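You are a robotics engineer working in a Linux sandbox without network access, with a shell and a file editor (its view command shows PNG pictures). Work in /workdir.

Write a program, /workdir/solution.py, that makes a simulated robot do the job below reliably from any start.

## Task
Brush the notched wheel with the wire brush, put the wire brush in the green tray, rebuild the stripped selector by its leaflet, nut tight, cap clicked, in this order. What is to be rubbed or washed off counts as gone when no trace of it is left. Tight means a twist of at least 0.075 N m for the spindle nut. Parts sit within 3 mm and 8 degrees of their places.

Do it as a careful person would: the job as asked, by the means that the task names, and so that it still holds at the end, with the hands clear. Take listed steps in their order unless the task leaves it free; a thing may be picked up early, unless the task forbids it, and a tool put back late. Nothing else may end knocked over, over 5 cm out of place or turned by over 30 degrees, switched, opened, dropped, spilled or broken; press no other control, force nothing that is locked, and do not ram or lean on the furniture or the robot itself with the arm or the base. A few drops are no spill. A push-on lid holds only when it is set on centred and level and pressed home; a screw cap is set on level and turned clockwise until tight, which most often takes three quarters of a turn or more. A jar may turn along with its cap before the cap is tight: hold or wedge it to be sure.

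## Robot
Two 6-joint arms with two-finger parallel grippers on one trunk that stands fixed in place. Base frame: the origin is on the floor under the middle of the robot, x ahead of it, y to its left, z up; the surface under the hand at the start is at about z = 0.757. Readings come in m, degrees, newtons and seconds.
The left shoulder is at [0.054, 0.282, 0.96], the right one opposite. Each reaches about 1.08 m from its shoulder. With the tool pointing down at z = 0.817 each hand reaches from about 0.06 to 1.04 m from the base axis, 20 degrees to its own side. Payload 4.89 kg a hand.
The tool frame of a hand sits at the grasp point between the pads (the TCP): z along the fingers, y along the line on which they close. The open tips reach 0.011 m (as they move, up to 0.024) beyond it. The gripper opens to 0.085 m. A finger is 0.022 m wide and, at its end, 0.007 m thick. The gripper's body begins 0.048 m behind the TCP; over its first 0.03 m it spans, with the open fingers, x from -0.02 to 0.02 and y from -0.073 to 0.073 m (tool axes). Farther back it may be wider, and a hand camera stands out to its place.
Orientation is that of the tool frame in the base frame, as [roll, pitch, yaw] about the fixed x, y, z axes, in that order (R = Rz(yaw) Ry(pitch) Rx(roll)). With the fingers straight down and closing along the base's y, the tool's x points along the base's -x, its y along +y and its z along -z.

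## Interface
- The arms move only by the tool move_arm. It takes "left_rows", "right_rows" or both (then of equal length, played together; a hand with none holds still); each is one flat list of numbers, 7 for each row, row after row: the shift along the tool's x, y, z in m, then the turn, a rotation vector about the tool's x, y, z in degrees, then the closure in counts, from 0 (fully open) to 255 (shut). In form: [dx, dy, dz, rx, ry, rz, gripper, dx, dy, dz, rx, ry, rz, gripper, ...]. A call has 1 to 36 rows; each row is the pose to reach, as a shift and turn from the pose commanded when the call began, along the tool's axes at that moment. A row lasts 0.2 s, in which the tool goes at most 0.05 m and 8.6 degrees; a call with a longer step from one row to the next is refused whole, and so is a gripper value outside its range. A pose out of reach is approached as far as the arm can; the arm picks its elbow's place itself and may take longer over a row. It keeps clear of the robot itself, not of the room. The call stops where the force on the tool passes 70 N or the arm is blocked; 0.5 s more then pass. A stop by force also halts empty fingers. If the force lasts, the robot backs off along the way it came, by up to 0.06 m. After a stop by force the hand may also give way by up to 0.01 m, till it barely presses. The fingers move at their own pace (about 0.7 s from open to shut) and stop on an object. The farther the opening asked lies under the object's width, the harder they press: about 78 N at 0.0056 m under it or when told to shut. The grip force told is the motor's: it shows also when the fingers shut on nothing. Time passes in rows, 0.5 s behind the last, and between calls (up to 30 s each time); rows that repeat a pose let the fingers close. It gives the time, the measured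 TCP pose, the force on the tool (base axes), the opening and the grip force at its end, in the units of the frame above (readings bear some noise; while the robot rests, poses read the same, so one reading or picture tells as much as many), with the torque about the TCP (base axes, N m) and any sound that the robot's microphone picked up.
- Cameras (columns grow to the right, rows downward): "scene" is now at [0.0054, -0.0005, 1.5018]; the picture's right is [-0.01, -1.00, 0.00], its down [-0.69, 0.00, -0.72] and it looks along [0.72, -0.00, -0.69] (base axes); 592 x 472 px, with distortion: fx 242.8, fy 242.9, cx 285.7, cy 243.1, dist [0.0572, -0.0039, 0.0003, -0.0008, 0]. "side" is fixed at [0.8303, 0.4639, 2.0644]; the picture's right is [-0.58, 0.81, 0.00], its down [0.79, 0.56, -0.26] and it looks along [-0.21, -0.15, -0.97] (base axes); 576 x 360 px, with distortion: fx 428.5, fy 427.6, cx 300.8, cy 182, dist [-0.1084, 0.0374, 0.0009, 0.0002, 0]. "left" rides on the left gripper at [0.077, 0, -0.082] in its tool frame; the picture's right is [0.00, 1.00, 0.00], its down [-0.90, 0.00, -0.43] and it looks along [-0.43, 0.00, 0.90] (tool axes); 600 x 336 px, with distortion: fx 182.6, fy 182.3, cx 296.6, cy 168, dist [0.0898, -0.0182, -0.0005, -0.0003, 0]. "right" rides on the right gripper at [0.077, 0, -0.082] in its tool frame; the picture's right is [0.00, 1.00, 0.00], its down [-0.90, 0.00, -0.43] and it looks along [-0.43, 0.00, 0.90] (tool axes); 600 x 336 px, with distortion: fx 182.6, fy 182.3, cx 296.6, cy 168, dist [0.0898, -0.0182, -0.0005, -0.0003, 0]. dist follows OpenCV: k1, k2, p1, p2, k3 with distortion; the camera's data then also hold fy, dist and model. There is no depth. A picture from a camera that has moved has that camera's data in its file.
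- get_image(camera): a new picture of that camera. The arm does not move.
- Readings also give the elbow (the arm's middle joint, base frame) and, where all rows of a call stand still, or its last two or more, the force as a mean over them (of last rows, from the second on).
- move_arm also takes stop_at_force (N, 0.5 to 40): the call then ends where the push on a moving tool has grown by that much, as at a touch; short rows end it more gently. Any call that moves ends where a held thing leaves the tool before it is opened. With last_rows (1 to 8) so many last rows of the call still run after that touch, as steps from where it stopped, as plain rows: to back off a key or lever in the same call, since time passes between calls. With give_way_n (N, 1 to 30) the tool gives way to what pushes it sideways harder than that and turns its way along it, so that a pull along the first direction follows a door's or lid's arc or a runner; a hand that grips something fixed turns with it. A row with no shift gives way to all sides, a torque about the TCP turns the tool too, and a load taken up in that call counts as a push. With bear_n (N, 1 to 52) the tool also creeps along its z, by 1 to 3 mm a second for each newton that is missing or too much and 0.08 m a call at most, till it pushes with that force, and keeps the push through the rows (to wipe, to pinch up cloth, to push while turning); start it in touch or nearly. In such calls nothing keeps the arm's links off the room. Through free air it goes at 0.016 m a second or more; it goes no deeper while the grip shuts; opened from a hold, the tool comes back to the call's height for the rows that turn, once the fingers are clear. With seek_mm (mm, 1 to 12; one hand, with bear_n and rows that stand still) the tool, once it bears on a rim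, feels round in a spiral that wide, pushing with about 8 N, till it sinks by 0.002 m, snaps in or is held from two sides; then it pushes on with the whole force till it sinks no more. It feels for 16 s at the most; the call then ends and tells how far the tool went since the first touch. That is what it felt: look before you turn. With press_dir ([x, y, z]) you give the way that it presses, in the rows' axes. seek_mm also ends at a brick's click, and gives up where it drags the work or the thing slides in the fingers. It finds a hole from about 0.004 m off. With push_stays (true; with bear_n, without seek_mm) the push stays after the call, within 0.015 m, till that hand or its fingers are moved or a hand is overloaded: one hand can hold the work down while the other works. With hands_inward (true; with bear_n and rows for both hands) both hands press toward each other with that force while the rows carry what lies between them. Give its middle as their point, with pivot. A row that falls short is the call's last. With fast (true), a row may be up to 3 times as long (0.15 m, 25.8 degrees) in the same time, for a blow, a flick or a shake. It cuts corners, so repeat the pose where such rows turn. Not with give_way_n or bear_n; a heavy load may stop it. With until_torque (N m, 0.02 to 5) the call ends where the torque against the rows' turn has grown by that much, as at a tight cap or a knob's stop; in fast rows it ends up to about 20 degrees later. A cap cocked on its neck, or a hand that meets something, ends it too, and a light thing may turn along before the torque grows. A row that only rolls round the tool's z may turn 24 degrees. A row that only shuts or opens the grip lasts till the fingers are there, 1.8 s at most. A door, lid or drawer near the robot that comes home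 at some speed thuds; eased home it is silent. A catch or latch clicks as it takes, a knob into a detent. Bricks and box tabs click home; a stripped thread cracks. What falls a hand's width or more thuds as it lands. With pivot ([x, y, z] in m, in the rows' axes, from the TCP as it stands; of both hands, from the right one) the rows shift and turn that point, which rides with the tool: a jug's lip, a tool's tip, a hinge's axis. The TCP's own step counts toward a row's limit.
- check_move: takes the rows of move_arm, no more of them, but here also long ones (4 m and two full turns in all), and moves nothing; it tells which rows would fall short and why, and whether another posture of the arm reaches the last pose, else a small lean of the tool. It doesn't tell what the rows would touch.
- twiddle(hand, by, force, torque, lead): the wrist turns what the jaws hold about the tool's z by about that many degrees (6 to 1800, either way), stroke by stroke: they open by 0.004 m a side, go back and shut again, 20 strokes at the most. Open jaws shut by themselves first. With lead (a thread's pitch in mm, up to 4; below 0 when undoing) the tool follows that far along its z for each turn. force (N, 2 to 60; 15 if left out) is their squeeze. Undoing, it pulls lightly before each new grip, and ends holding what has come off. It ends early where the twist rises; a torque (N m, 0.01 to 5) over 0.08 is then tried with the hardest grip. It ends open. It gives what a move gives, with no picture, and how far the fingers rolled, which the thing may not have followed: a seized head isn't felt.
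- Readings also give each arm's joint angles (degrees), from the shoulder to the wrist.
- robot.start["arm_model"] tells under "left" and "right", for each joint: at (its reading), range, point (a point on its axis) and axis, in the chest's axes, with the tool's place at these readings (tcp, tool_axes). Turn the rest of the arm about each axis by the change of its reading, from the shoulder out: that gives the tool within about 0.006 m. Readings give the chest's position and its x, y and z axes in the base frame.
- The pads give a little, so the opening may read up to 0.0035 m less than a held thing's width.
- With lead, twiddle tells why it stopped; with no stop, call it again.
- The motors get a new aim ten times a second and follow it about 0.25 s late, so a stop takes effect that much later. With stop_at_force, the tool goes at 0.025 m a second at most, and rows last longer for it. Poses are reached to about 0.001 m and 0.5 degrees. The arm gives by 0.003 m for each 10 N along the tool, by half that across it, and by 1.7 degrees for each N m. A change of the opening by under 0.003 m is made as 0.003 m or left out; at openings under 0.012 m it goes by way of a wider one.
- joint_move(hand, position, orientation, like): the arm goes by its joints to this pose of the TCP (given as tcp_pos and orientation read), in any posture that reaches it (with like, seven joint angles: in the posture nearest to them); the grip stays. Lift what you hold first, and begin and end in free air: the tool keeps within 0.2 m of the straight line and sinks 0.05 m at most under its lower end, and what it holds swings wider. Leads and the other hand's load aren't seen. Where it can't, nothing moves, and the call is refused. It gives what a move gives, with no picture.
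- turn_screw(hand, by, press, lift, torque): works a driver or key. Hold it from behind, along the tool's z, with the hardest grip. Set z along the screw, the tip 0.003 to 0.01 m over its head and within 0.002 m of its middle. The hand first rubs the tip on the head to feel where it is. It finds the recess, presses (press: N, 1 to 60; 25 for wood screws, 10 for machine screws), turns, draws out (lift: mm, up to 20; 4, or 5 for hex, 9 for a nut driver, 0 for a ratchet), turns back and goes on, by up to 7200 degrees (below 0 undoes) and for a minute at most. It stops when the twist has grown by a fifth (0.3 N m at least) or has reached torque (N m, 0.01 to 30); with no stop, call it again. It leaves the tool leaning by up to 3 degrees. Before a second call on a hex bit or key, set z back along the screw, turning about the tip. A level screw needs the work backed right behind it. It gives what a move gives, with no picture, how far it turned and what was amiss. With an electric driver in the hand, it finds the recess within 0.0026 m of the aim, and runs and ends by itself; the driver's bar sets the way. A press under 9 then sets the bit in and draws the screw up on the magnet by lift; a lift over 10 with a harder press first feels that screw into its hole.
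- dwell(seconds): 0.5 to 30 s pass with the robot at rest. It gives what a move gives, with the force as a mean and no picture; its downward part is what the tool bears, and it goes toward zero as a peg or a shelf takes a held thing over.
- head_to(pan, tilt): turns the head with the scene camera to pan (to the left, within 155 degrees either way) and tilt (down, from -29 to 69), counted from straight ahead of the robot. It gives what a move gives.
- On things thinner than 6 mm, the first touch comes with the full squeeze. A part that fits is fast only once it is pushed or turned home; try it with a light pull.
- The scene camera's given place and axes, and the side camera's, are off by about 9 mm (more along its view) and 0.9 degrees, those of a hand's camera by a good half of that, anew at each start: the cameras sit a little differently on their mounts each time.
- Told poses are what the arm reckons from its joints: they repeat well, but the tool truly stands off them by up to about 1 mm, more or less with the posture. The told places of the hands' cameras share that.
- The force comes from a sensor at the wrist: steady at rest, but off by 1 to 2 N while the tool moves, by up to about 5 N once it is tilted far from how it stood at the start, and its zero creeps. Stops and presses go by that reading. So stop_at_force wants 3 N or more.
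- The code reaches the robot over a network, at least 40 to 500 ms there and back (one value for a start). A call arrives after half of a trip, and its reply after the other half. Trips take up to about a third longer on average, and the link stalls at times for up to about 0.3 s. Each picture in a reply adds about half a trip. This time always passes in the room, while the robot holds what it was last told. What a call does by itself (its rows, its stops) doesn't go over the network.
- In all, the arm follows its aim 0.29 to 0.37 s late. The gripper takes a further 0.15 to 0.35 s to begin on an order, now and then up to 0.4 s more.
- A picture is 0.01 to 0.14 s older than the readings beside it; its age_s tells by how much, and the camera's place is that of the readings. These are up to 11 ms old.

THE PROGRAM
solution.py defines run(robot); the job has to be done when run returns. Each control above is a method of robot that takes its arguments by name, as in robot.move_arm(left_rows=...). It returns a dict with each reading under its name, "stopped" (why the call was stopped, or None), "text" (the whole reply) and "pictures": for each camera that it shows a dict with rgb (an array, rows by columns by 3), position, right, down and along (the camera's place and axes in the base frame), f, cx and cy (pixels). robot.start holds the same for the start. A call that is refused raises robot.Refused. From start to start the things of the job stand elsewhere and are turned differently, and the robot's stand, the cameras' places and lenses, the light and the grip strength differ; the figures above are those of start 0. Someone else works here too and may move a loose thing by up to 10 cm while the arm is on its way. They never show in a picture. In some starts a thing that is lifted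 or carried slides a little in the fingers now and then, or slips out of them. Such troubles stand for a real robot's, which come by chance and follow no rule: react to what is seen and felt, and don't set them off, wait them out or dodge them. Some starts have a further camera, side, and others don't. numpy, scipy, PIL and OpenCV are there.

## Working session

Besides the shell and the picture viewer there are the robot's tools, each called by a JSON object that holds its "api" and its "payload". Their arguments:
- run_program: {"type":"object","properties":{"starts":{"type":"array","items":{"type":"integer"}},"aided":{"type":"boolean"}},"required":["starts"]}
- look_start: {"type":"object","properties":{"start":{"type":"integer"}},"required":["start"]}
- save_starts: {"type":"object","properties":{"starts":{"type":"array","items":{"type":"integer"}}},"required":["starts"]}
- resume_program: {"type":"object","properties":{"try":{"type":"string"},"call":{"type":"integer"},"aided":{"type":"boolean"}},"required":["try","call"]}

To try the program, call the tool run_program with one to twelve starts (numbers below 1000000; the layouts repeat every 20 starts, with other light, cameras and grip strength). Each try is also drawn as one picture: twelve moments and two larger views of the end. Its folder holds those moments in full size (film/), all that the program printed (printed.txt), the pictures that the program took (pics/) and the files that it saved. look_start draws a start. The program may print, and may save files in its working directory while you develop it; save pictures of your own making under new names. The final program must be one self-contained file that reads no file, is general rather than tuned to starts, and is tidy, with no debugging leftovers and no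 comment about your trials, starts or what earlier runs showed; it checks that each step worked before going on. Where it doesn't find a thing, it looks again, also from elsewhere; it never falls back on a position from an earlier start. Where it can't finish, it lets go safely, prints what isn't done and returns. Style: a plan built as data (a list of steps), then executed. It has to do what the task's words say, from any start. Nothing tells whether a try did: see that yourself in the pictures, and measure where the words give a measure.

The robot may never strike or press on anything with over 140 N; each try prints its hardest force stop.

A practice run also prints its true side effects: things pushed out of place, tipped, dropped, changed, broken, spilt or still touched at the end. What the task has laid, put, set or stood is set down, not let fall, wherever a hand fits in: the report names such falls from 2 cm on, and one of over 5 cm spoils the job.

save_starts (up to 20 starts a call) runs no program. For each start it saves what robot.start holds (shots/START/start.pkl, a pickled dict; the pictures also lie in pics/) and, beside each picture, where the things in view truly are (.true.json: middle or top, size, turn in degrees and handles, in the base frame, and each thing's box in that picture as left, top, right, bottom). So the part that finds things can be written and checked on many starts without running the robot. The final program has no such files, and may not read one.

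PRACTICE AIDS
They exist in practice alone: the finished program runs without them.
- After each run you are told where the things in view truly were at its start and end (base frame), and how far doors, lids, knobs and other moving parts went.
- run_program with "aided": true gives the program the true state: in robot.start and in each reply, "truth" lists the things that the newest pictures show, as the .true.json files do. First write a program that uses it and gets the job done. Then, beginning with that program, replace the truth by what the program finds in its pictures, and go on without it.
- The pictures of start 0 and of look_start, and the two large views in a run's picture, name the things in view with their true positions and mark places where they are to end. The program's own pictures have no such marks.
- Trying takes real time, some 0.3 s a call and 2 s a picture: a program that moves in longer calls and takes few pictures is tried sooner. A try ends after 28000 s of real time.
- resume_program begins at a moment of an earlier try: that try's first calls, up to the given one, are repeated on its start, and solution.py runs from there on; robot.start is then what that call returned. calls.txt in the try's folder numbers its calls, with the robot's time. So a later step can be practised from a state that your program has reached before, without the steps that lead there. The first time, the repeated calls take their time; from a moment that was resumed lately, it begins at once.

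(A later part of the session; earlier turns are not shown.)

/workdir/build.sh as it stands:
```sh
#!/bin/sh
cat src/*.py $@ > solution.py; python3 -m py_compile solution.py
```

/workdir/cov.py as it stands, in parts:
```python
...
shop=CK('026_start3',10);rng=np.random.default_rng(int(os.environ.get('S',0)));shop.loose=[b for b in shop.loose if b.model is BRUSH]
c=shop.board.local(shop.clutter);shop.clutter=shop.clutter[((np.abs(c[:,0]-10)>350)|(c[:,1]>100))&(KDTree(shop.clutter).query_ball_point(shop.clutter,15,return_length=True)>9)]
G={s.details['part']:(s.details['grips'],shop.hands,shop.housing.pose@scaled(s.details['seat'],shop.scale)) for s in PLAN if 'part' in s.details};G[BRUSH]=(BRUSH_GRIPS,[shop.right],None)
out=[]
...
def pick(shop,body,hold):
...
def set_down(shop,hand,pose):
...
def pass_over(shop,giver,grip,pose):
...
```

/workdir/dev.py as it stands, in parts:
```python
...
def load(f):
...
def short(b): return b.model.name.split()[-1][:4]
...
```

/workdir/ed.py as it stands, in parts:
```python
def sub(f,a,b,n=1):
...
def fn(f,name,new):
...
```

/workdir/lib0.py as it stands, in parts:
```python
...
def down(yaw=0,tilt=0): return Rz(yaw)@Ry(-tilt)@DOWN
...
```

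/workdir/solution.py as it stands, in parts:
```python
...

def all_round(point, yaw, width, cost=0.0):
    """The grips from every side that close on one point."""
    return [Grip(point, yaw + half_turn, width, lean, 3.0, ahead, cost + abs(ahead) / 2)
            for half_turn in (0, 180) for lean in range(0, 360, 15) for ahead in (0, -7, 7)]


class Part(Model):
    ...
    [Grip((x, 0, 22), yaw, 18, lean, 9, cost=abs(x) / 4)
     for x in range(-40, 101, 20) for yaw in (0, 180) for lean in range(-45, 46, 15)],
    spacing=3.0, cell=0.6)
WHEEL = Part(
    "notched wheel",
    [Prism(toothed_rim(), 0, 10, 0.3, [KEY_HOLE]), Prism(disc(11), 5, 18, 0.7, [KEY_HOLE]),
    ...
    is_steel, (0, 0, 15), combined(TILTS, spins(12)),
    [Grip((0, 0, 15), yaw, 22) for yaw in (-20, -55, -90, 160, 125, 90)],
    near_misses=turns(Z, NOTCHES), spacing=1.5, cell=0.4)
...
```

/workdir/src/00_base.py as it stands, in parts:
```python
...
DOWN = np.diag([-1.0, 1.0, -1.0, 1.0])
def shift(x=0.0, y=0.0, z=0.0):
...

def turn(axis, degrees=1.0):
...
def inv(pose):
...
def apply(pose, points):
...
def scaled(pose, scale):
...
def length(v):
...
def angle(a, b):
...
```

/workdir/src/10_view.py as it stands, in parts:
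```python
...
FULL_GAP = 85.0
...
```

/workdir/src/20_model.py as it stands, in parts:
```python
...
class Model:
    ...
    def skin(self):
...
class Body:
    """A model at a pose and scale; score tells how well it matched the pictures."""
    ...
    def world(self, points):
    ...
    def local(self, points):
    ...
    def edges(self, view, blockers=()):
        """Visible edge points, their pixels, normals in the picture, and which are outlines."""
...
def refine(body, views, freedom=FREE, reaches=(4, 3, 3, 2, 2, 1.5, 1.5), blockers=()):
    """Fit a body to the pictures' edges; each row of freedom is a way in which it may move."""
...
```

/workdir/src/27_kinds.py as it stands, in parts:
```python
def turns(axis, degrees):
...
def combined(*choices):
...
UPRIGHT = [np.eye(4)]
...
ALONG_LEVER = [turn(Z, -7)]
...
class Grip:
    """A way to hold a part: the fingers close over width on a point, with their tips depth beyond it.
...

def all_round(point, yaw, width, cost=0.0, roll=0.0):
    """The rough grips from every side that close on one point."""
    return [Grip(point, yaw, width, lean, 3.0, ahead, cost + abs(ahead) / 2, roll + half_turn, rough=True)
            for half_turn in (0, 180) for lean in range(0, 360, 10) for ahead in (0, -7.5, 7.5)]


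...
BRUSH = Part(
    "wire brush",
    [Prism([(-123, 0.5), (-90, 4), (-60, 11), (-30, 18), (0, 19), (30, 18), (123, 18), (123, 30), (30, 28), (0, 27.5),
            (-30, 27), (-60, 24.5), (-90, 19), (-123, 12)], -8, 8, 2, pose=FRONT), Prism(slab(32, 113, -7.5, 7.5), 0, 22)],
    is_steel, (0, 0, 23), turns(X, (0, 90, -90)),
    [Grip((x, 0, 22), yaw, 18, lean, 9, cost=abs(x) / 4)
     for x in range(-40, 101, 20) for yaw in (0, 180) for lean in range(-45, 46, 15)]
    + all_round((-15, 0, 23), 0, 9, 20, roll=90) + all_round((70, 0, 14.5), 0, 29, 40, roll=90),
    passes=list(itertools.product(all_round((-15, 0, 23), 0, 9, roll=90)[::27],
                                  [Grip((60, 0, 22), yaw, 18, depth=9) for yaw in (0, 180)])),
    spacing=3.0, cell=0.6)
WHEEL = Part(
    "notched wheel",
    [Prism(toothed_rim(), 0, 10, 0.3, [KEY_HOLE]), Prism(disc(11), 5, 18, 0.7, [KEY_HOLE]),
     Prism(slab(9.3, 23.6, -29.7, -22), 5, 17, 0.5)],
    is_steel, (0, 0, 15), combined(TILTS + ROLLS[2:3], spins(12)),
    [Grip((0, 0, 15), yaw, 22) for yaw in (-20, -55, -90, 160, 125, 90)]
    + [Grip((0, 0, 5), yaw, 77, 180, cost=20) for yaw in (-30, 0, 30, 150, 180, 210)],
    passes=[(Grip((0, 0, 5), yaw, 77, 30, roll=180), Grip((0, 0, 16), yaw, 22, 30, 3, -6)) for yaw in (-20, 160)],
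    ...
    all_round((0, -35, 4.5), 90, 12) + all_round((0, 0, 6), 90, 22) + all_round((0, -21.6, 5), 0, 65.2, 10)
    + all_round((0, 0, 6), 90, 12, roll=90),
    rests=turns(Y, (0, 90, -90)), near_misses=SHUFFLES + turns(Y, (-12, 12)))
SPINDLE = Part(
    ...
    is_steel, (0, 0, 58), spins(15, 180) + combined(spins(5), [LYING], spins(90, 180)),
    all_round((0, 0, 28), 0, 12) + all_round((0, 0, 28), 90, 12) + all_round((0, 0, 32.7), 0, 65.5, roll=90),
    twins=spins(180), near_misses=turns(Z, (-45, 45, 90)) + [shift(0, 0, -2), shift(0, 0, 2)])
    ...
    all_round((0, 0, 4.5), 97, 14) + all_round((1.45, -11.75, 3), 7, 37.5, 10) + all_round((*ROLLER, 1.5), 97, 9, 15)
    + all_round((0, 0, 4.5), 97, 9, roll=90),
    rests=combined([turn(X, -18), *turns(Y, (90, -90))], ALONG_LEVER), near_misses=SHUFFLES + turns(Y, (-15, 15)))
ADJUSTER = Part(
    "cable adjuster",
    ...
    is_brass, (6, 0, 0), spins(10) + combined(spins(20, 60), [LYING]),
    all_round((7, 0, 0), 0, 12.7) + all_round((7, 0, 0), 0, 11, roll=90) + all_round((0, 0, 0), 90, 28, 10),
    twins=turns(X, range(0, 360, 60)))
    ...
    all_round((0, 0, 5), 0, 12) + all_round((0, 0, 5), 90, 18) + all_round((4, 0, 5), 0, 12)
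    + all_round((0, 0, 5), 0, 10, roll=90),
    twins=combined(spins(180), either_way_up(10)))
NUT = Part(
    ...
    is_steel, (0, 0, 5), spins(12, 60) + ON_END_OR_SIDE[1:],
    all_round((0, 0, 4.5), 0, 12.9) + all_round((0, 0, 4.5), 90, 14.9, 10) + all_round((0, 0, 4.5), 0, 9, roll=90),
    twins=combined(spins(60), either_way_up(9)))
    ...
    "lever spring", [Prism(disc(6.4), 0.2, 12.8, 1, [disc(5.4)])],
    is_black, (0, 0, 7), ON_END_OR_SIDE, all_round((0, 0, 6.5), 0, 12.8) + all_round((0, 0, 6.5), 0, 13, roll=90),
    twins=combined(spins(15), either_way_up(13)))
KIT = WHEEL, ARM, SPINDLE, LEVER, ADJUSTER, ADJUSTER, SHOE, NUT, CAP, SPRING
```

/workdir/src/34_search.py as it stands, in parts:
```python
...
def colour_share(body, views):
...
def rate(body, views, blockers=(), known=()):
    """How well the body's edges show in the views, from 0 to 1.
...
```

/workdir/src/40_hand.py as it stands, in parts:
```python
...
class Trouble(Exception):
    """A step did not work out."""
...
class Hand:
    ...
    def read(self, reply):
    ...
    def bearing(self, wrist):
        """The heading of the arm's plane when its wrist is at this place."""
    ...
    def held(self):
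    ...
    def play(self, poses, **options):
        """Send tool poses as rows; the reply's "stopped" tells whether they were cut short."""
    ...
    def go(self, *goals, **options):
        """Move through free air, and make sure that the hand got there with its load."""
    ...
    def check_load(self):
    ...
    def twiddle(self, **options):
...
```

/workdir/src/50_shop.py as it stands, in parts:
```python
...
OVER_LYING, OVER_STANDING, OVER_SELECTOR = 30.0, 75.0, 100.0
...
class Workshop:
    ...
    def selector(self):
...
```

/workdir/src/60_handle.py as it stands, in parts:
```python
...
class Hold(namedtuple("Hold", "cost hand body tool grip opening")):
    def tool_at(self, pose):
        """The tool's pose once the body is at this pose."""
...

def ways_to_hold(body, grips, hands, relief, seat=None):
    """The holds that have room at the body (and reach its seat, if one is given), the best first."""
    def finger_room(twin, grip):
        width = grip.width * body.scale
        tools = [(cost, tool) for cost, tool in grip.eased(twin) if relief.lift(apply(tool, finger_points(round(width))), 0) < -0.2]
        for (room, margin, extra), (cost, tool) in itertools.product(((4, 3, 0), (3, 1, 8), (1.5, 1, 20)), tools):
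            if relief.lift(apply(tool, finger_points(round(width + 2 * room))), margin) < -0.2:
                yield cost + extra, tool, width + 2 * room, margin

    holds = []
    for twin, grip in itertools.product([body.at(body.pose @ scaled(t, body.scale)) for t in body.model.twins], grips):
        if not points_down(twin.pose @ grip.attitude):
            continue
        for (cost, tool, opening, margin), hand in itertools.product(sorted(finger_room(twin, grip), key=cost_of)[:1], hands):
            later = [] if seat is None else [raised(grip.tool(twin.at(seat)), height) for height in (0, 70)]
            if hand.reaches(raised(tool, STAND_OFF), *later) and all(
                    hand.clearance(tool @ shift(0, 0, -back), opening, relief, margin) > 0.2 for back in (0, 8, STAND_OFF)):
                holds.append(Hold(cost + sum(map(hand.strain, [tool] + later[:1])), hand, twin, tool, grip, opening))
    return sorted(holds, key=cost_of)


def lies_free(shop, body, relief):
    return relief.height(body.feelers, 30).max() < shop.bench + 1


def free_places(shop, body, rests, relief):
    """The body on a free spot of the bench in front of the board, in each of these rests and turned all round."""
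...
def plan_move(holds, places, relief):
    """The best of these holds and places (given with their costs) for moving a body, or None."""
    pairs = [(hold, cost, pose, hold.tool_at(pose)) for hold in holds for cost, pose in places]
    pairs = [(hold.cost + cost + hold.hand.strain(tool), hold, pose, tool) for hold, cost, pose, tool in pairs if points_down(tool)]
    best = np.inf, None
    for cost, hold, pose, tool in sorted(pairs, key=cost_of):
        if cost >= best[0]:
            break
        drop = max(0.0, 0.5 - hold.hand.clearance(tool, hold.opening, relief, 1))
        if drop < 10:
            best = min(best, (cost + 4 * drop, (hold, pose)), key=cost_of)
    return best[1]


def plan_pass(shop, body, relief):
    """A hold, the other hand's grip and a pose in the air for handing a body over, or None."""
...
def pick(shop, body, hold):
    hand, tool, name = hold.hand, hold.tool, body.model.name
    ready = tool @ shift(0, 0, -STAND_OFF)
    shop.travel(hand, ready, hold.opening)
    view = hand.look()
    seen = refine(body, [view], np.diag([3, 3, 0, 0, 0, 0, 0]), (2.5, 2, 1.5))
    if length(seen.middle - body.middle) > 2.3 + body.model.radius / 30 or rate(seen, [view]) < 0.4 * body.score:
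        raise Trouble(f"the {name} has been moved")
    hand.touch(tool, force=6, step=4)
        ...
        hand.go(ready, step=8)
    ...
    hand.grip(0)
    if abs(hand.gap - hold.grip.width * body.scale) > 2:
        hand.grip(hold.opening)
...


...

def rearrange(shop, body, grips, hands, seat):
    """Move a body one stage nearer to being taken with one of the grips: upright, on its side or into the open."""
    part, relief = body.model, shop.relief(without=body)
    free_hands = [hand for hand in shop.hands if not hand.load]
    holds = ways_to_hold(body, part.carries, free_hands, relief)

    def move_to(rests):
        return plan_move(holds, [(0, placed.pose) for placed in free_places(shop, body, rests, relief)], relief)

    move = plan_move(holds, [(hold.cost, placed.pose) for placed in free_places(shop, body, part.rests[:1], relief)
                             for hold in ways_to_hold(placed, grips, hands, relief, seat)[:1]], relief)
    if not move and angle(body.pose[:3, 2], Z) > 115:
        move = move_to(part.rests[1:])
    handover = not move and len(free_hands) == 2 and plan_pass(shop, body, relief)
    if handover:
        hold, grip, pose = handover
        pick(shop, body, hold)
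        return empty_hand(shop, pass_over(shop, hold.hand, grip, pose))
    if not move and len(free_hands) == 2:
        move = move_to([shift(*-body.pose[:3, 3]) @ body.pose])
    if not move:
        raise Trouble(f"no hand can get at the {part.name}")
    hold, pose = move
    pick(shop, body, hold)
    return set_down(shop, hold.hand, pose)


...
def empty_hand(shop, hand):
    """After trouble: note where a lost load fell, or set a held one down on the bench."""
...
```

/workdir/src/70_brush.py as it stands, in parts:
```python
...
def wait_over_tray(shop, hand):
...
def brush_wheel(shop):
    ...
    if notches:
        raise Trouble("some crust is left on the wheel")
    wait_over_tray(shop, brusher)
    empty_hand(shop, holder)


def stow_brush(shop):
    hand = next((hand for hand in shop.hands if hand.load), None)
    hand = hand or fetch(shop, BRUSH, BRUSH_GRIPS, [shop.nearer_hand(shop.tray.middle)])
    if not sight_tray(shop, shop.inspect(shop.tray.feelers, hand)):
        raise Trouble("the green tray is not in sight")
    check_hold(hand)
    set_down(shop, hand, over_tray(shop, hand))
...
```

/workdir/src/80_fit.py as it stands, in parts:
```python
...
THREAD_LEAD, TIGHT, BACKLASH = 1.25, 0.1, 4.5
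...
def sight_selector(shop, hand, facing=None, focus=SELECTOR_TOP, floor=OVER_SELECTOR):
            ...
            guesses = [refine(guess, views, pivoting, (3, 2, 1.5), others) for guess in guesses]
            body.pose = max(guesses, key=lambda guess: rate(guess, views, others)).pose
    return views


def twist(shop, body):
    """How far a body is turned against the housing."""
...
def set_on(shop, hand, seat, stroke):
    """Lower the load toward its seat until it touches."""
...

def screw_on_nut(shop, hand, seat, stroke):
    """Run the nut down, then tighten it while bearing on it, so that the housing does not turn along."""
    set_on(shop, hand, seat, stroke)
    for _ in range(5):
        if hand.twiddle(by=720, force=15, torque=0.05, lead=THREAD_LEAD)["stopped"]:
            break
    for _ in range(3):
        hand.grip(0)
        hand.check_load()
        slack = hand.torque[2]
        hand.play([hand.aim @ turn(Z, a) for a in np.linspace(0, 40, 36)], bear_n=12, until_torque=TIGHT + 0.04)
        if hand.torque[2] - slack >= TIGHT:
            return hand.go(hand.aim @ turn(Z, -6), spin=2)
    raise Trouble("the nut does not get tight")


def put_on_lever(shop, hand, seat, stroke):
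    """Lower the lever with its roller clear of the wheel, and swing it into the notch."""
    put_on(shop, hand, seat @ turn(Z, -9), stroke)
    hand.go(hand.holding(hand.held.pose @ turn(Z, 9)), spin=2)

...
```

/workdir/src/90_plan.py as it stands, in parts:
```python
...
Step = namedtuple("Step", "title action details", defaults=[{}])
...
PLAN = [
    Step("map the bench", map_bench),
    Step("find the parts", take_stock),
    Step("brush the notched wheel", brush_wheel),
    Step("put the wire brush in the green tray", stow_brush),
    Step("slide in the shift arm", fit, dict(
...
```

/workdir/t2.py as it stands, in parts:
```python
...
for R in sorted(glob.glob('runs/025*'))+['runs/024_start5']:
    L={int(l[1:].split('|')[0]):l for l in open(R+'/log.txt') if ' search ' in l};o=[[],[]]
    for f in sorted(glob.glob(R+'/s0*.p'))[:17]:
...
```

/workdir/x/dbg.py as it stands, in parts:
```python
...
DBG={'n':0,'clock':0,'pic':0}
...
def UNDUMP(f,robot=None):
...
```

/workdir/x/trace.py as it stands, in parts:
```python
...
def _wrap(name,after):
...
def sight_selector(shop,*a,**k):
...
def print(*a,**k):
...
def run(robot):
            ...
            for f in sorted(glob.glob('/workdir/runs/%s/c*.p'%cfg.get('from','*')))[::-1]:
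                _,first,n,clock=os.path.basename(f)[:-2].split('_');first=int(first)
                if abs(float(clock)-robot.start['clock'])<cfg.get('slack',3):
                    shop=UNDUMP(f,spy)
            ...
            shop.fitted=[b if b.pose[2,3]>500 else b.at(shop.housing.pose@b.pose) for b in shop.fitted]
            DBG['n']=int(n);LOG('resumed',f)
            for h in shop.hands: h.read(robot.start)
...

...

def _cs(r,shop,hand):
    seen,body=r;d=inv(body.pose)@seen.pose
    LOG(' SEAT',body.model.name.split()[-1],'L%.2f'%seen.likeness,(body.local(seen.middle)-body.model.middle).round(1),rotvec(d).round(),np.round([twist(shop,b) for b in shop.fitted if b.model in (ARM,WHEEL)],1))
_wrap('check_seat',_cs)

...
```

```bash
cd /workdir && cat > t.py <<'E'
from ed import *
sub('27','''for lean in range(-45, 46, 15)]
    + all_round((-15, 0, 23), 0, 9, 20, roll=90) + all_round((70, 0, 14.5), 0, 29, 40, roll=90),
    passes=list(itertools.product(all_round((-15, 0, 23), 0, 9, roll=90)[::27],
                                  [Grip((60, 0, 22), yaw, 18, depth=9) for yaw in (0, 180)])),
''','''for lean in range(-45, 46, 15)],
    passes=[(Grip((-15, 0, 23), giving, 9, depth=6, roll=roll, rough=True), Grip((60, 0, 22), taking, 18, depth=9))
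            for giving in (0, 180) for roll in (90, -90) for taking in (0, 180)],
''')
sub('27','''125, 90)]
    + [Grip((0, 0, 5), yaw, 77, 180, cost=20) for yaw in (-30, 0, 30, 150, 180, 210)],''',"125, 90)],")
sub('27',"\n    + all_round((0, 0, 6), 90, 12, roll=90),",",")
sub('27',"all_round((0, 0, 28), 0, 12) + all_round((0, 0, 28), 90, 12) + all_round((0, 0, 32.7), 0, 65.5, roll=90),","[grip for yaw in range(0, 180, 36) for grip in all_round((0, 0, 28), yaw, 12)],")
sub('27','''
    + all_round((0, 0, 4.5), 97, 9, roll=90),
    rests=combined([turn(X, -18), *turns(Y, (90, -90))], ALONG_LEVER),''',''',
    rests=combined(turns(X, (-18, -4)) + turns(Y, (90, -90)), ALONG_LEVER),''')
sub('27'," + all_round((7, 0, 0), 0, 11, roll=90) + all_round((0, 0, 0), 90, 28, 10),",",")
sub('27',"\n    + all_round((0, 0, 5), 0, 10, roll=90),",",")
sub('27'," + all_round((0, 0, 4.5), 0, 9, roll=90),",",")
sub('27'," + all_round((0, 0, 5), 0, 10, roll=90),\n    twins",", twins")
sub('27'," + all_round((0, 0, 6.5), 0, 13, roll=90),\n    twins",", twins")
fn('27','all_round','''
def all_round(point, yaw, width, cost=0.0):
    """The rough grips from every side that close on one point."""
    return [Grip(point, yaw + half_turn, width, lean, 3.0, ahead, cost + abs(ahead) / 2, rough=True)
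            for half_turn in (0, 180) for lean in range(0, 360, 10) for ahead in (0, -7.5, 7.5)]
''')
sub('60',"def lies_free(",'''def grips_from_above(body):
    """Rough grips across a body, however it lies."""
    for yaw, point in itertools.product(range(0, 360, 15), body.world([body.model.mass_centre, body.model.head])):
        frame = shift(*point[:2], body.foot) @ turn(Z, yaw)
        x, y, z = apply(inv(frame), body.world(body.model.skin[::10])).T
        for ahead, share in itertools.product((0, -7.5, 7.5), (0.15, 0.6)):
            between = np.abs(x + ahead) < 12
            low, high = y[between].min(), y[between].max()
            middle = apply(frame, (0, (low + high) / 2, share * z[between].max()))
            if high - low < FULL_GAP - 7:
                cost = (high - low) + abs(ahead) / 2 + 30 * share
                grip = Grip(body.local(middle), 0, (high - low) / body.scale, 0, 0, ahead, cost, rough=True)
                grip.attitude[:3, :3] = (inv(body.pose) @ frame @ DOWN)[:3, :3]
                yield grip


def lies_free(''')
fn('60','rearrange','''
def rearrange(shop, body, grips, hands, seat):
    """Move a body one stage nearer to being taken with one of the grips: upright, on its side or into the open."""
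    part, relief = body.model, shop.relief(without=body)
    free_hands = [hand for hand in shop.hands if not hand.load]
    holds = ways_to_hold(body, part.carries, free_hands, relief)
    places = list(free_places(shop, body, part.rests, relief))
    move = plan_move(holds, [(hold.cost + 5 * placed.middle[2], placed) for placed in places
                             for hold in ways_to_hold(placed, grips, hands, relief, seat)[:1]], relief)
    if not move and angle(body.pose[:3, 2], Z) > 115:
        move = plan_move(holds, [(0, placed) for placed in places], relief)
    if not move and len(free_hands) == 2:
        handover = plan_pass(shop, body, relief)
        if handover:
            hold, grip, pose = handover
            pick(shop, body, hold)
            return empty_hand(shop, pass_over(shop, hold.hand, grip, pose))
        holds = ways_to_hold(body, list(grips_from_above(body)), free_hands, relief, twins=UPRIGHT)
        as_it_lies = shift(*-body.pose[:3, 3]) @ body.pose
        move = plan_move(holds, [(0, placed) for placed in free_places(shop, body, [as_it_lies], relief)], relief)
    if not move:
        raise Trouble(f"no hand can get at the {part.name}")
    hold, pose = move
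    pick(shop, body, hold)
    return set_down(shop, hold.hand, pose)
''')
sub('60',"pairs = [(hold, cost, pose, hold.tool_at(pose)) for hold in holds for cost, pose in places]","pairs = [(hold, cost, placed.pose, hold.tool_at(placed.pose)) for hold in holds for cost, placed in places]")
sub('60',"def ways_to_hold(body, grips, hands, relief, seat=None):","def ways_to_hold(body, grips, hands, relief, seat=None, twins=None):")
sub('60',"for t in body.model.twins], grips)","for t in twins or body.model.twins], grips)")
sub('60',"if abs(hand.gap - hold.grip.width * body.scale) > 2:","if hand.gap < 3 or abs(hand.gap - hold.grip.width * body.scale) > 2 and not hold.grip.rough:")
sub('60',"tool, width + 2 * room, margin","tool, min(width + 2 * room, FULL_GAP), margin")
# brushing split
sub('70','''        raise Trouble("some crust is left on the wheel")
    wait_over_tray(shop, brusher)
    empty_hand(shop, holder)
''','''        raise Trouble("some crust is left on the wheel")


def put_wheel_aside(shop):
    """Bring the wheel and the brush level, and set the wheel down."""
    loaded = {hand.load.model: hand for hand in shop.hands if hand.load}
    if BRUSH in loaded:
        wait_over_tray(shop, loaded[BRUSH])
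    if WHEEL in loaded:
        empty_hand(shop, loaded[WHEEL])
''')
sub('70','"""Bring the wheel and the brush level, and set the wheel down."""\n    ','')
sub('90','''    Step("put the wire brush in''','''    Step("set the notched wheel down", put_wheel_aside),
    Step("put the wire brush in''')
E
python3 t.py; S=1 python3 cov.py lever spindle wheel brush & (for s in 0 2 3; do S=$s WH=edge python3 cov.py adjuster cap ; done > /tmp/o2); wait; cat /tmp/o2
```

```text
lever 0 free OK 0s
lever 0 edge l w9 c30 t2 >t2 d0; OK 1s
lever 1 free l w37.5 c54 t60 >t31 d3; OK 1s
lever 1 edge l w9.30185 c29 t0 >t0 d0; l w37.5 c60 t60 >t31 d3; OK 2s
lever 2 free l w11.7061 c31 t0 >t0 d0; r w37.5 c62 t60 >t31 d3; OK 2s
lever 2 edge l w8.9919 c30 t0 >t0 d0; r w37.5 c52 t30 >t61 d2; OK 2s
lever 3 free l w15.0338 c38 t0 >t0 d0; l w37.5 c63 t60 >t30 d5; l w37.5 c52 t50 >t41 d5; OK 3s
lever 3 edge l w15.1671 c32 t0 >t0 d0; l w37.5 c63 t60 >t30 d5; r w37.5 c52 t50 >t41 d5; OK 3s
spindle 0 free l w12 c33 t40 >t50 d0; OK 1s
spindle 0 edge l w12 c31 t40 >t50 d0; OK 1s
spindle 1 free l w12 c52 t30 >t60 d0; OK 1s
spindle 1 edge l w35.1989 c57 t0 >t0 d0; r w12 c38 t40 >t50 d0; OK 2s
wheel 0 free r w77 c25 t30 PASS >t30 d0; OK 1s
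wheel 0 edge l w77 c22 t30 PASS >t30 d0; OK 1s
brush 0 free l w9 c18 t0 PASS >t0 d0; OK 1s
brush 0 edge l w9 c19 t0 PASS >t0 d0; OK 1s
brush 1 free l w9 c19 t0 PASS >t0 d0; OK 1s
brush 1 edge l w9 c18 t0 PASS >t0 d0; OK 1s
adjuster 0 edge l w12.7 c37 t0 >t0 d0; OK 1s
adjuster 1 edge l w11.3934 c34 t0 >t0 d0; r w12.7 c38 t60 >t30 d6; OK 3s
cap 0 edge l w15.7431 c40 t0 >t0 d0; l w13.9 c38 t60 >t30 d7; OK 5s
adjuster 0 edge l w12.6082 c34 t0 >t0 d0; OK 1s
adjuster 1 edge l w12.7 c40 t30 >t60 d6; OK 1s
cap 0 edge l w10.9258 c33 t0 >t0 d0; l w13.9 c39 t60 >t30 d7; OK 5s
adjuster 0 edge l w12.7 c27 t0 >t0 d0; OK 1s
adjuster 1 edge l w12.7 c40 t30 >t60 d6; OK 1s
cap 0 edge l w15.6304 c37 t0 >t0 d0; r w13.9 c39 t60 >t30 d7; OK 5s
```

```bash
cd /workdir && cat > seat.py <<'E'
exec(open('dev.py').read())
S=[s.details for s in PLAN if 'part' in s.details]
for R in sorted(sum([glob.glob('runs/'+a) for a in sys.argv[1:]],[])):
    ns=[int(l[1:].split('|')[0]) for l in open(R+'/log.txt') if ' SEAT ' in l];o=[]
    for n in ns:
        d=UNDUMP(R+'/v%04d.p'%n);shop,views=d['shop'],d['views'];k=len(shop.fitted)
        def test(body,others):
            seen = refine(body, views, np.diag([2, 2, 3, 4, 4, 4, 0]), (3, 2, 2, 1.5), others)
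            seen.score = rate(seen, views, others);a=seen.likeness
            seen.score = rate(seen, views, others,others)*colour_share(seen,views)
            return '%s %.2f/%.2f d%.1f'%(short(body),a,seen.likeness,length(seen.middle-body.middle))
        s=test(shop.fitted[-1],shop.selector[:-1])
        if k<len(S): s+=' (%s)'%test(Body(S[k]['part'],shop.housing.pose@scaled(S[k]['seat'],shop.scale),shop.scale),shop.selector)
        a=shop.fitted[0];oth=[b for b in shop.selector if b is not a]
        o.append(s+' A%.2f/%d/%.0f'%(rate(a,views,oth),sum(len(a.edges(v,oth)[0]) for v in views),twist(shop,a)))
    print(R[5:],'; '.join(o))
E
python3 seat.py '026*'
```

```text
026_start0 
026_start1 
026_start16 arm 1.72/1.70 d1.5 (spin 0.55/0.35 d0.9) A0.25/461/-0; spin 2.09/2.16 d0.7 (whee 0.38/0.22 d0.5) A0.20/302/-0; whee 1.45/1.48 d0.9 (nut 0.27/0.17 d0.5) A0.28/322/0; nut 1.16/1.09 d1.1 (spri 0.12/0.12 d0.9) A0.28/172/-2; spri 1.09/1.08 d0.7 (leve 0.29/0.23 d0.7) A0.21/4/-11
026_start19 arm 1.85/1.85 d1.1 (spin 0.67/0.34 d1.9) A0.31/568/0; spin 2.00/2.03 d0.9 (whee 0.28/0.23 d0.4) A0.42/369/0; whee 1.63/1.65 d1.1 (nut 0.28/0.19 d0.5) A0.35/332/1; nut 1.16/1.20 d1.2 (spri 0.12/0.11 d1.4) A0.26/140/-2; spri 1.28/1.30 d1.1 (leve 0.22/0.17 d0.2) A0.34/72/-2
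026_start3 arm 1.62/1.64 d1.0 (spin 0.40/0.22 d0.1) A0.28/571/0; spin 1.97/2.03 d0.5 (whee 0.30/0.19 d0.2) A0.30/479/-0; whee 1.56/1.58 d0.8 (nut 0.29/0.21 d0.9) A0.34/322/0; nut 0.88/0.84 d1.0 (spri 0.09/0.09 d0.7) A0.13/139/-5; spri 1.15/1.17 d0.5 (leve 0.27/0.22 d0.4) A0.19/48/2
```

```bash
cd /workdir && cat > t.py <<'E'
from ed import *
sub('80','''            body.pose = max(guesses, key=lambda guess: rate(guess, views, others)).pose
''','''            best = max(guesses, key=lambda guess: rate(guess, views, others))
            if rate(best, views, others) * sum(len(best.edges(view, others)[0]) for view in views) > 40:
                body.pose = best.pose
''')
fn('80','check_seat','''
def sits(shop, body, views):
    """Whether the views show a fitted body in its place."""
    others = [other for other in shop.selector if other is not body]
    seen = refine(body, views, np.diag([2, 2, 3, 4, 4, 4, 0]), (3, 2, 2, 1.5), others)
    seen.score = rate(seen, views, others, others) * colour_share(seen, views)
    return seen.likeness > 0.55 and length(seen.middle - body.middle) < 2.8


def check_seat(shop, hand):
    """See that the part fitted last sits in its place; else count it among the loose ones again."""
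    body = shop.fitted[-1]
    for side in (0, 120, -120):
        views = sight_selector(shop, hand, hand.bearing(body.middle) + side, shop.housing.local(body.feelers), OVER_LYING)
        if sits(shop, shop.fitted[-1], views):
            return
    shop.loose.append(shop.fitted.pop())
    raise Trouble(f"the {body.model.name} does not sit in its place")
''')
fn('80','screw_on_nut','''
def screw_on_nut(shop, hand, seat, stroke):
    """Run the nut down, then tighten it while bearing on it, so that the housing does not turn along."""
    set_on(shop, hand, seat, stroke)
    for _ in range(4):
        if hand.twiddle(by=720, force=15, torque=0.05, lead=THREAD_LEAD)["stopped"]:
            break
    for _ in range(3 if (hand.held.pose - seat)[2, 3] < 2.5 else 0):
        hand.grip(0)
        hand.check_load()
        slack = hand.torque[2]
        hand.play([hand.aim @ turn(Z, a) for a in np.linspace(0, 40, 36)], bear_n=12, until_torque=TIGHT + 0.04)
        if hand.torque[2] - slack >= TIGHT:
            return hand.go(hand.aim @ turn(Z, -6), spin=2)
    for _ in range(5):
        if hand.twiddle(by=-720, force=15, lead=-THREAD_LEAD)["stopped"]:
            break
    hand.grip(0)
    raise Trouble("the nut does not run down its thread")
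''')
sub('x/trace.py',"""def _cs(r,shop,hand):
    seen,body=r;d=inv(body.pose)@seen.pose""","""_wrap('colour_share',lambda r,b,v:DBG.update(seen=b))
def _cs(r,shop,body,views):
    seen=DBG['seen'];d=inv(body.pose)@seen.pose""")
sub('x/trace.py',"_wrap('check_seat',_cs)","_wrap('sits',_cs)")
sub('x/trace.py',"first=int(first)\n","first=int(first)+('/026_' in f and int(first)>2)\n")
sub('x/trace.py',"            DBG['n']=int(n);","            c=shop.board.local(shop.clutter);shop.clutter=shop.clutter[((np.abs(c[:,0]-10)>350)|(c[:,1]>100))&(KDTree(shop.clutter).query_ball_point(shop.clutter,15,return_length=True)>9)]\n            DBG['n']=int(n);")
E
python3 t.py; ./build.sh x/dbg.py x/trace.py; grep -h 'GO miss' runs/026*/log.txt
```

```text
(no output)
```

{"api": "run_program", "payload": {"starts": [0,1,3,16,19], "aided": true}}

```text
start 0: the program ran to its end; ended at 1482 s after 785 calls; force stops 0; side effects: none; picture: runs/027_start0/film.png
truly, at the start (base frame, m): wire brush middle [0.933, -0.044, 0.772], turned 99.0 degrees; notched wheel middle [0.73, 0.054, 0.783], turned 92.0 degrees; green tray top [0.682, -0.328, 0.761], turned -81.0 degrees; shift arm middle [0.591, 0.217, 0.776], turned 29.0 degrees; selector spindle middle [0.74, -0.026, 0.799], turned -88.0 degrees; lever spring middle [0.659, 0.444, 0.773], turned 132.0 degrees; detent lever middle [0.75, 0.412, 0.772], turned -177.0 degrees; brass shoe middle [0.598, 0.114, 0.771], turned 14.0 degrees; cable adjuster middle [0.63, -0.026, 0.772], turned 2.0 degrees; cable adjuster middle [0.632, -0.09, 0.772], turned 2.0 degrees; spindle nut middle [0.658, 0.345, 0.771], turned 174.0 degrees; black pivot cap middle [0.731, 0.367, 0.771], turned 23.0 degrees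; selector housing middle [0.723, 0.183, 0.811], turned -88.0 degrees; selector parts board middle [0.677, 0.171, 0.771], turned -88.0 degrees; green tray middle [0.682, -0.328, 0.764], turned -81.0 degrees; selector wheel middle [0.936, 0.402, 0.803], turned to 0.0 degrees (shut -36.0, open 36.0)
truly, at the end (base frame, m): wire brush middle [0.683, -0.33, 0.776], turned 99.0 degrees; notched wheel middle [0.722, 0.182, 0.841], turned -96.0 degrees; green tray top [0.683, -0.33, 0.761], turned -81.0 degrees; shift arm middle [0.7, 0.183, 0.801], turned -91.0 degrees; selector spindle middle [0.722, 0.183, 0.824], turned -96.0 degrees; detent lever middle [0.75, 0.412, 0.772], turned -177.0 degrees; brass shoe middle [0.598, 0.114, 0.771], turned 14.0 degrees; cable adjuster middle [0.63, -0.026, 0.772], turned 2.0 degrees; cable adjuster middle [0.632, -0.091, 0.772], turned 2.0 degrees; spindle nut middle [0.722, 0.183, 0.854], turned 149.0 degrees; selector parts board middle [0.677, 0.171, 0.771], turned -88.0 degrees; selector housing middle [0.723, 0.183, 0.811], turned -88.0 degrees; green tray middle [0.683, -0.33, 0.764], turned -81.0 degrees; piston middle [0.615, -0.541, 0.787], turned -58.0 degrees; stator plate middle [0.603, -0.627, 0.767], turned -78.0 degrees
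truly, parts that move: selector wheel turns from -36 (shut) to 36 (open) degrees: 0 at the start, 0 to 0 on the way, 0 at the end; roller lever turns from 0 (shut) to 18 (open) degrees: 0 at the start, 0 to 0 on the way, 0 at the end; degreaser spray trigger turns from 0 (shut) to 20 (open) degrees: -0 at the start, -0 to -0 on the way, -0 at the end; lever roller turns from 0 (shut) to 360 (open) degrees: 0.1 at the start, 0.1 to 0.1 on the way, 0.1 at the end
slide in the shift arm: the shift arm slipped from the fingers
screw the nut tight: the spindle nut does not sit in its place

start 1: the program ran to its end; ended at 1808 s after 926 calls; force stops 0; side effects: none; picture: runs/027_start1/film.png
truly, at the start (base frame, m): wire brush middle [0.915, -0.22, 0.78], turned 59.0 degrees; notched wheel middle [0.773, -0.078, 0.791], turned 81.0 degrees; green tray top [0.685, -0.463, 0.769], turned -92.0 degrees; shift arm middle [0.643, -0.042, 0.783], turned -79.0 degrees; selector spindle middle [0.767, -0.157, 0.806], turned -99.0 degrees; lever spring middle [0.873, 0.13, 0.772], turned 13.0 degrees; detent lever middle [0.79, 0.376, 0.771], turned 3.0 degrees; brass shoe middle [0.702, 0.086, 0.779], turned -58.0 degrees; cable adjuster middle [0.661, -0.135, 0.78], turned -9.0 degrees; cable adjuster middle [0.651, -0.198, 0.78], turned -9.0 degrees; spindle nut middle [0.832, 0.187, 0.779], turned 10.0 degrees; black pivot cap middle [0.795, 0.25, 0.779], turned -45.0 degrees; green tray middle [0.685, -0.463, 0.772], turned -92.0 degrees; selector parts board middle [0.745, 0.046, 0.779], turned -99.0 degrees; selector housing middle [0.791, 0.048, 0.818], turned -99.0 degrees; piston middle [0.545, -0.641, 0.794], turned -69.0 degrees
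truly, at the end (base frame, m): wire brush middle [0.684, -0.464, 0.784], turned -92.0 degrees; notched wheel middle [0.791, 0.048, 0.847], turned -100.0 degrees; green tray top [0.685, -0.463, 0.769], turned -92.0 degrees; shift arm middle [0.77, 0.051, 0.808], turned -100.0 degrees; lever spring middle [0.824, 0.086, 0.841], turned 80.0 degrees; detent lever middle [0.813, 0.088, 0.847], turned -101.0 degrees; brass shoe middle [0.702, 0.086, 0.779], turned -58.0 degrees; cable adjuster middle [0.662, -0.136, 0.78], turned -9.0 degrees; cable adjuster middle [0.652, -0.199, 0.78], turned -9.0 degrees; black pivot cap middle [0.824, 0.086, 0.862], turned -111.0 degrees; selector parts board middle [0.746, 0.045, 0.779], turned -99.0 degrees; selector housing middle [0.793, 0.048, 0.818], turned -100.0 degrees; green tray middle [0.685, -0.463, 0.772], turned -92.0 degrees
truly, parts that move: roller lever turns from 0 (shut) to 18 (open) degrees: 0.1 at the start, 0.1 to 0.1 on the way, 0.1 at the end; selector wheel turns from -36 (shut) to 36 (open) degrees: 0 at the start, 0 to 0 on the way, 0 at the end; lever roller turns from 0 (shut) to 360 (open) degrees: 0.2 at the start, 0.2 to 0.2 on the way, 0.2 at the end
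put on the notched wheel: the notched wheel slipped from the fingers
click on the cap: the pivot cap slipped from the fingers
click on the cap: the left hand was held up

start 3: the program ran to its end; ended at 1620 s after 789 calls; force stops 0; side effects: gs lever is still touched; gs cap is still touched; picture: runs/027_start3/film.png
truly, at the start (base frame, m): wire brush middle [0.928, -0.037, 0.771], turned 17.0 degrees; notched wheel middle [0.735, 0.131, 0.782], turned 90.0 degrees; green tray top [0.693, -0.242, 0.761], turned -77.0 degrees; shift arm middle [0.583, 0.364, 0.769], turned -173.0 degrees; selector spindle middle [0.742, 0.055, 0.797], turned -90.0 degrees; lever spring middle [0.797, 0.45, 0.764], turned -85.0 degrees; detent lever middle [0.581, 0.241, 0.765], turned -160.0 degrees; brass shoe middle [0.63, 0.26, 0.771], turned 89.0 degrees; cable adjuster middle [0.638, 0.06, 0.771], turned 0.0 degrees; cable adjuster middle [0.637, -0.001, 0.771], turned 0.0 degrees; spindle nut middle [0.671, 0.335, 0.77], turned 129.0 degrees; black pivot cap middle [0.691, 0.421, 0.771], turned -155.0 degrees; green tray middle [0.693, -0.242, 0.764], turned -77.0 degrees; selector parts board middle [0.69, 0.245, 0.771], turned -90.0 degrees; selector housing middle [0.734, 0.254, 0.809], turned -90.0 degrees; piston middle [0.599, -0.465, 0.787], turned -60.0 degrees
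truly, at the end (base frame, m): wire brush middle [0.693, -0.242, 0.775], turned -76.0 degrees; notched wheel middle [0.732, 0.255, 0.836], turned -90.0 degrees; green tray top [0.693, -0.242, 0.761], turned -77.0 degrees; shift arm middle [0.712, 0.256, 0.799], turned -90.0 degrees; selector spindle middle [0.732, 0.256, 0.821], turned -89.0 degrees; lever spring middle [0.755, 0.298, 0.831], turned -21.0 degrees; detent lever middle [0.743, 0.298, 0.837], turned -89.0 degrees; brass shoe middle [0.63, 0.26, 0.771], turned 89.0 degrees; cable adjuster middle [0.638, 0.06, 0.771], turned 0.0 degrees; spindle nut middle [0.732, 0.256, 0.849], turned 82.0 degrees; black pivot cap middle [0.755, 0.298, 0.852], turned -173.0 degrees; selector housing middle [0.733, 0.256, 0.809], turned -88.0 degrees; selector parts board middle [0.69, 0.245, 0.771], turned -90.0 degrees; selector wheel middle [0.958, 0.465, 0.803], turned to 0.0 degrees (shut -36.0, open 36.0); gear selector middle [0.963, 0.466, 0.785], turned -70.0 degrees; lever roller middle [0.948, 0.503, 0.807], turned to 0.0 degrees (shut 0.0, open 360.0)
truly, parts that move: roller lever turns from 0 (shut) to 18 (open) degrees: 0 at the start, 0 to 0 on the way, 0 at the end; selector wheel turns from -36 (shut) to 36 (open) degrees: 0 at the start, 0 to 0 on the way, 0 at the end; degreaser spray trigger turns from 0 (shut) to 20 (open) degrees: -0 at the start, -0 to -0 on the way, -0 at the end; lever roller turns from 0 (shut) to 360 (open) degrees: 0 at the start, 0 to 0 on the way, 0 at the end
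click on the cap: the left hand was held up
click on the cap: the left hand was held up
click on the cap: the left hand was held up
click on the cap: the left hand was held up
click on the cap: the left hand was held up

start 16: the program ran to its end; ended at 1643 s after 869 calls; force stops 0; side effects: none; picture: runs/027_start16/film.png
truly, at the start (base frame, m): wire brush middle [0.817, -0.23, 0.777], turned 56.0 degrees; notched wheel middle [0.626, -0.053, 0.784], turned -180.0 degrees; green tray top [0.586, -0.397, 0.766], turned -83.0 degrees; shift arm middle [0.539, -0.051, 0.78], turned -33.0 degrees; selector spindle middle [0.689, -0.11, 0.803], turned -93.0 degrees; lever spring middle [0.733, 0.308, 0.777], turned 141.0 degrees; detent lever middle [0.542, 0.155, 0.768], turned 179.0 degrees; brass shoe middle [0.55, 0.362, 0.771], turned 177.0 degrees; cable adjuster middle [0.582, -0.099, 0.776], turned -3.0 degrees; cable adjuster middle [0.578, -0.162, 0.776], turned -3.0 degrees; spindle nut middle [0.686, 0.229, 0.775], turned 134.0 degrees; black pivot cap middle [0.647, 0.254, 0.776], turned 48.0 degrees; selector housing middle [0.692, 0.096, 0.815], turned -93.0 degrees; selector parts board middle [0.646, 0.089, 0.776], turned -93.0 degrees; green tray middle [0.586, -0.397, 0.769], turned -83.0 degrees; selector wheel middle [0.925, 0.294, 0.813], turned to 0.0 degrees (shut -36.0, open 36.0)
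truly, at the end (base frame, m): 
truly, parts that move: selector wheel turns from -36 (shut) to 36 (open) degrees: 0 at the start, 0 to 0 on the way, 0 at the end; roller lever turns from 0 (shut) to 18 (open) degrees: 0.1 at the start, 0.1 to 0.1 on the way, 0.1 at the end; lever roller turns from 0 (shut) to 360 (open) degrees: 0.2 at the start, 0.2 to 0.2 on the way, 0.2 at the end

start 19: the program ran to its end; ended at 1720 s after 647 calls; force stops 0; side effects: none; picture: runs/027_start19/film.png
truly, at the start (base frame, m): wire brush middle [0.927, 0.032, 0.765], turned 87.0 degrees; notched wheel middle [0.756, 0.165, 0.775], turned -88.0 degrees; green tray top [0.722, -0.23, 0.754], turned -94.0 degrees; shift arm middle [0.544, 0.375, 0.762], turned -154.0 degrees; selector spindle middle [0.74, 0.087, 0.79], turned -85.0 degrees; lever spring middle [0.59, 0.479, 0.765], turned -13.0 degrees; detent lever middle [0.536, 0.514, 0.755], turned -71.0 degrees; brass shoe middle [0.596, 0.514, 0.764], turned -86.0 degrees; cable adjuster middle [0.636, 0.082, 0.764], turned 5.0 degrees; cable adjuster middle [0.641, 0.02, 0.764], turned 5.0 degrees; spindle nut middle [0.642, 0.411, 0.763], turned 42.0 degrees; black pivot cap middle [0.682, 0.559, 0.764], turned -97.0 degrees; green tray middle [0.722, -0.23, 0.757], turned -94.0 degrees; selector housing middle [0.713, 0.284, 0.802], turned -85.0 degrees; selector parts board middle [0.67, 0.271, 0.764], turned -85.0 degrees
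truly, at the end (base frame, m): wire brush middle [0.722, -0.23, 0.768], turned 85.0 degrees; notched wheel middle [0.713, 0.285, 0.83], turned -76.0 degrees; green tray top [0.722, -0.23, 0.754], turned -94.0 degrees; shift arm middle [0.692, 0.282, 0.792], turned -82.0 degrees; selector spindle middle [0.713, 0.285, 0.814], turned -77.0 degrees; lever spring middle [0.591, 0.479, 0.765], turned -13.0 degrees; detent lever middle [0.536, 0.514, 0.755], turned -71.0 degrees; brass shoe middle [0.597, 0.514, 0.764], turned -86.0 degrees; cable adjuster middle [0.636, 0.082, 0.764], turned 5.0 degrees; cable adjuster middle [0.642, 0.02, 0.764], turned 5.0 degrees; spindle nut middle [0.563, 0.105, 0.755], turned -87.0 degrees; black pivot cap middle [0.683, 0.559, 0.764], turned -97.0 degrees; selector parts board middle [0.671, 0.271, 0.764], turned -85.0 degrees; selector housing middle [0.714, 0.285, 0.802], turned -85.0 degrees; domed hub cap middle [1.001, 0.202, 0.789], turned -85.0 degrees; green tray middle [0.722, -0.23, 0.757], turned -94.0 degrees
truly, parts that move: roller lever turns from 0 (shut) to 18 (open) degrees: 0.1 at the start, 0.1 to 0.1 on the way, 0.1 at the end; selector wheel turns from -36 (shut) to 36 (open) degrees: 0 at the start, 0 to 0 on the way, 0 at the end; degreaser spray trigger turns from 0 (shut) to 20 (open) degrees: -0 at the start, -0 to -0 on the way, -0 at the end; lever roller turns from 0 (shut) to 360 (open) degrees: 0.2 at the start, 0.2 to 0.2 on the way, 0.2 at the end
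screw the nut tight: the spindle nut slipped from the fingers
screw the nut tight: the nut does not run down its thread
screw the nut tight: the spindle nut slipped from the fingers
screw the nut tight: the nut does not run down its thread
screw the nut tight: the spindle nut slipped from the fingers
```

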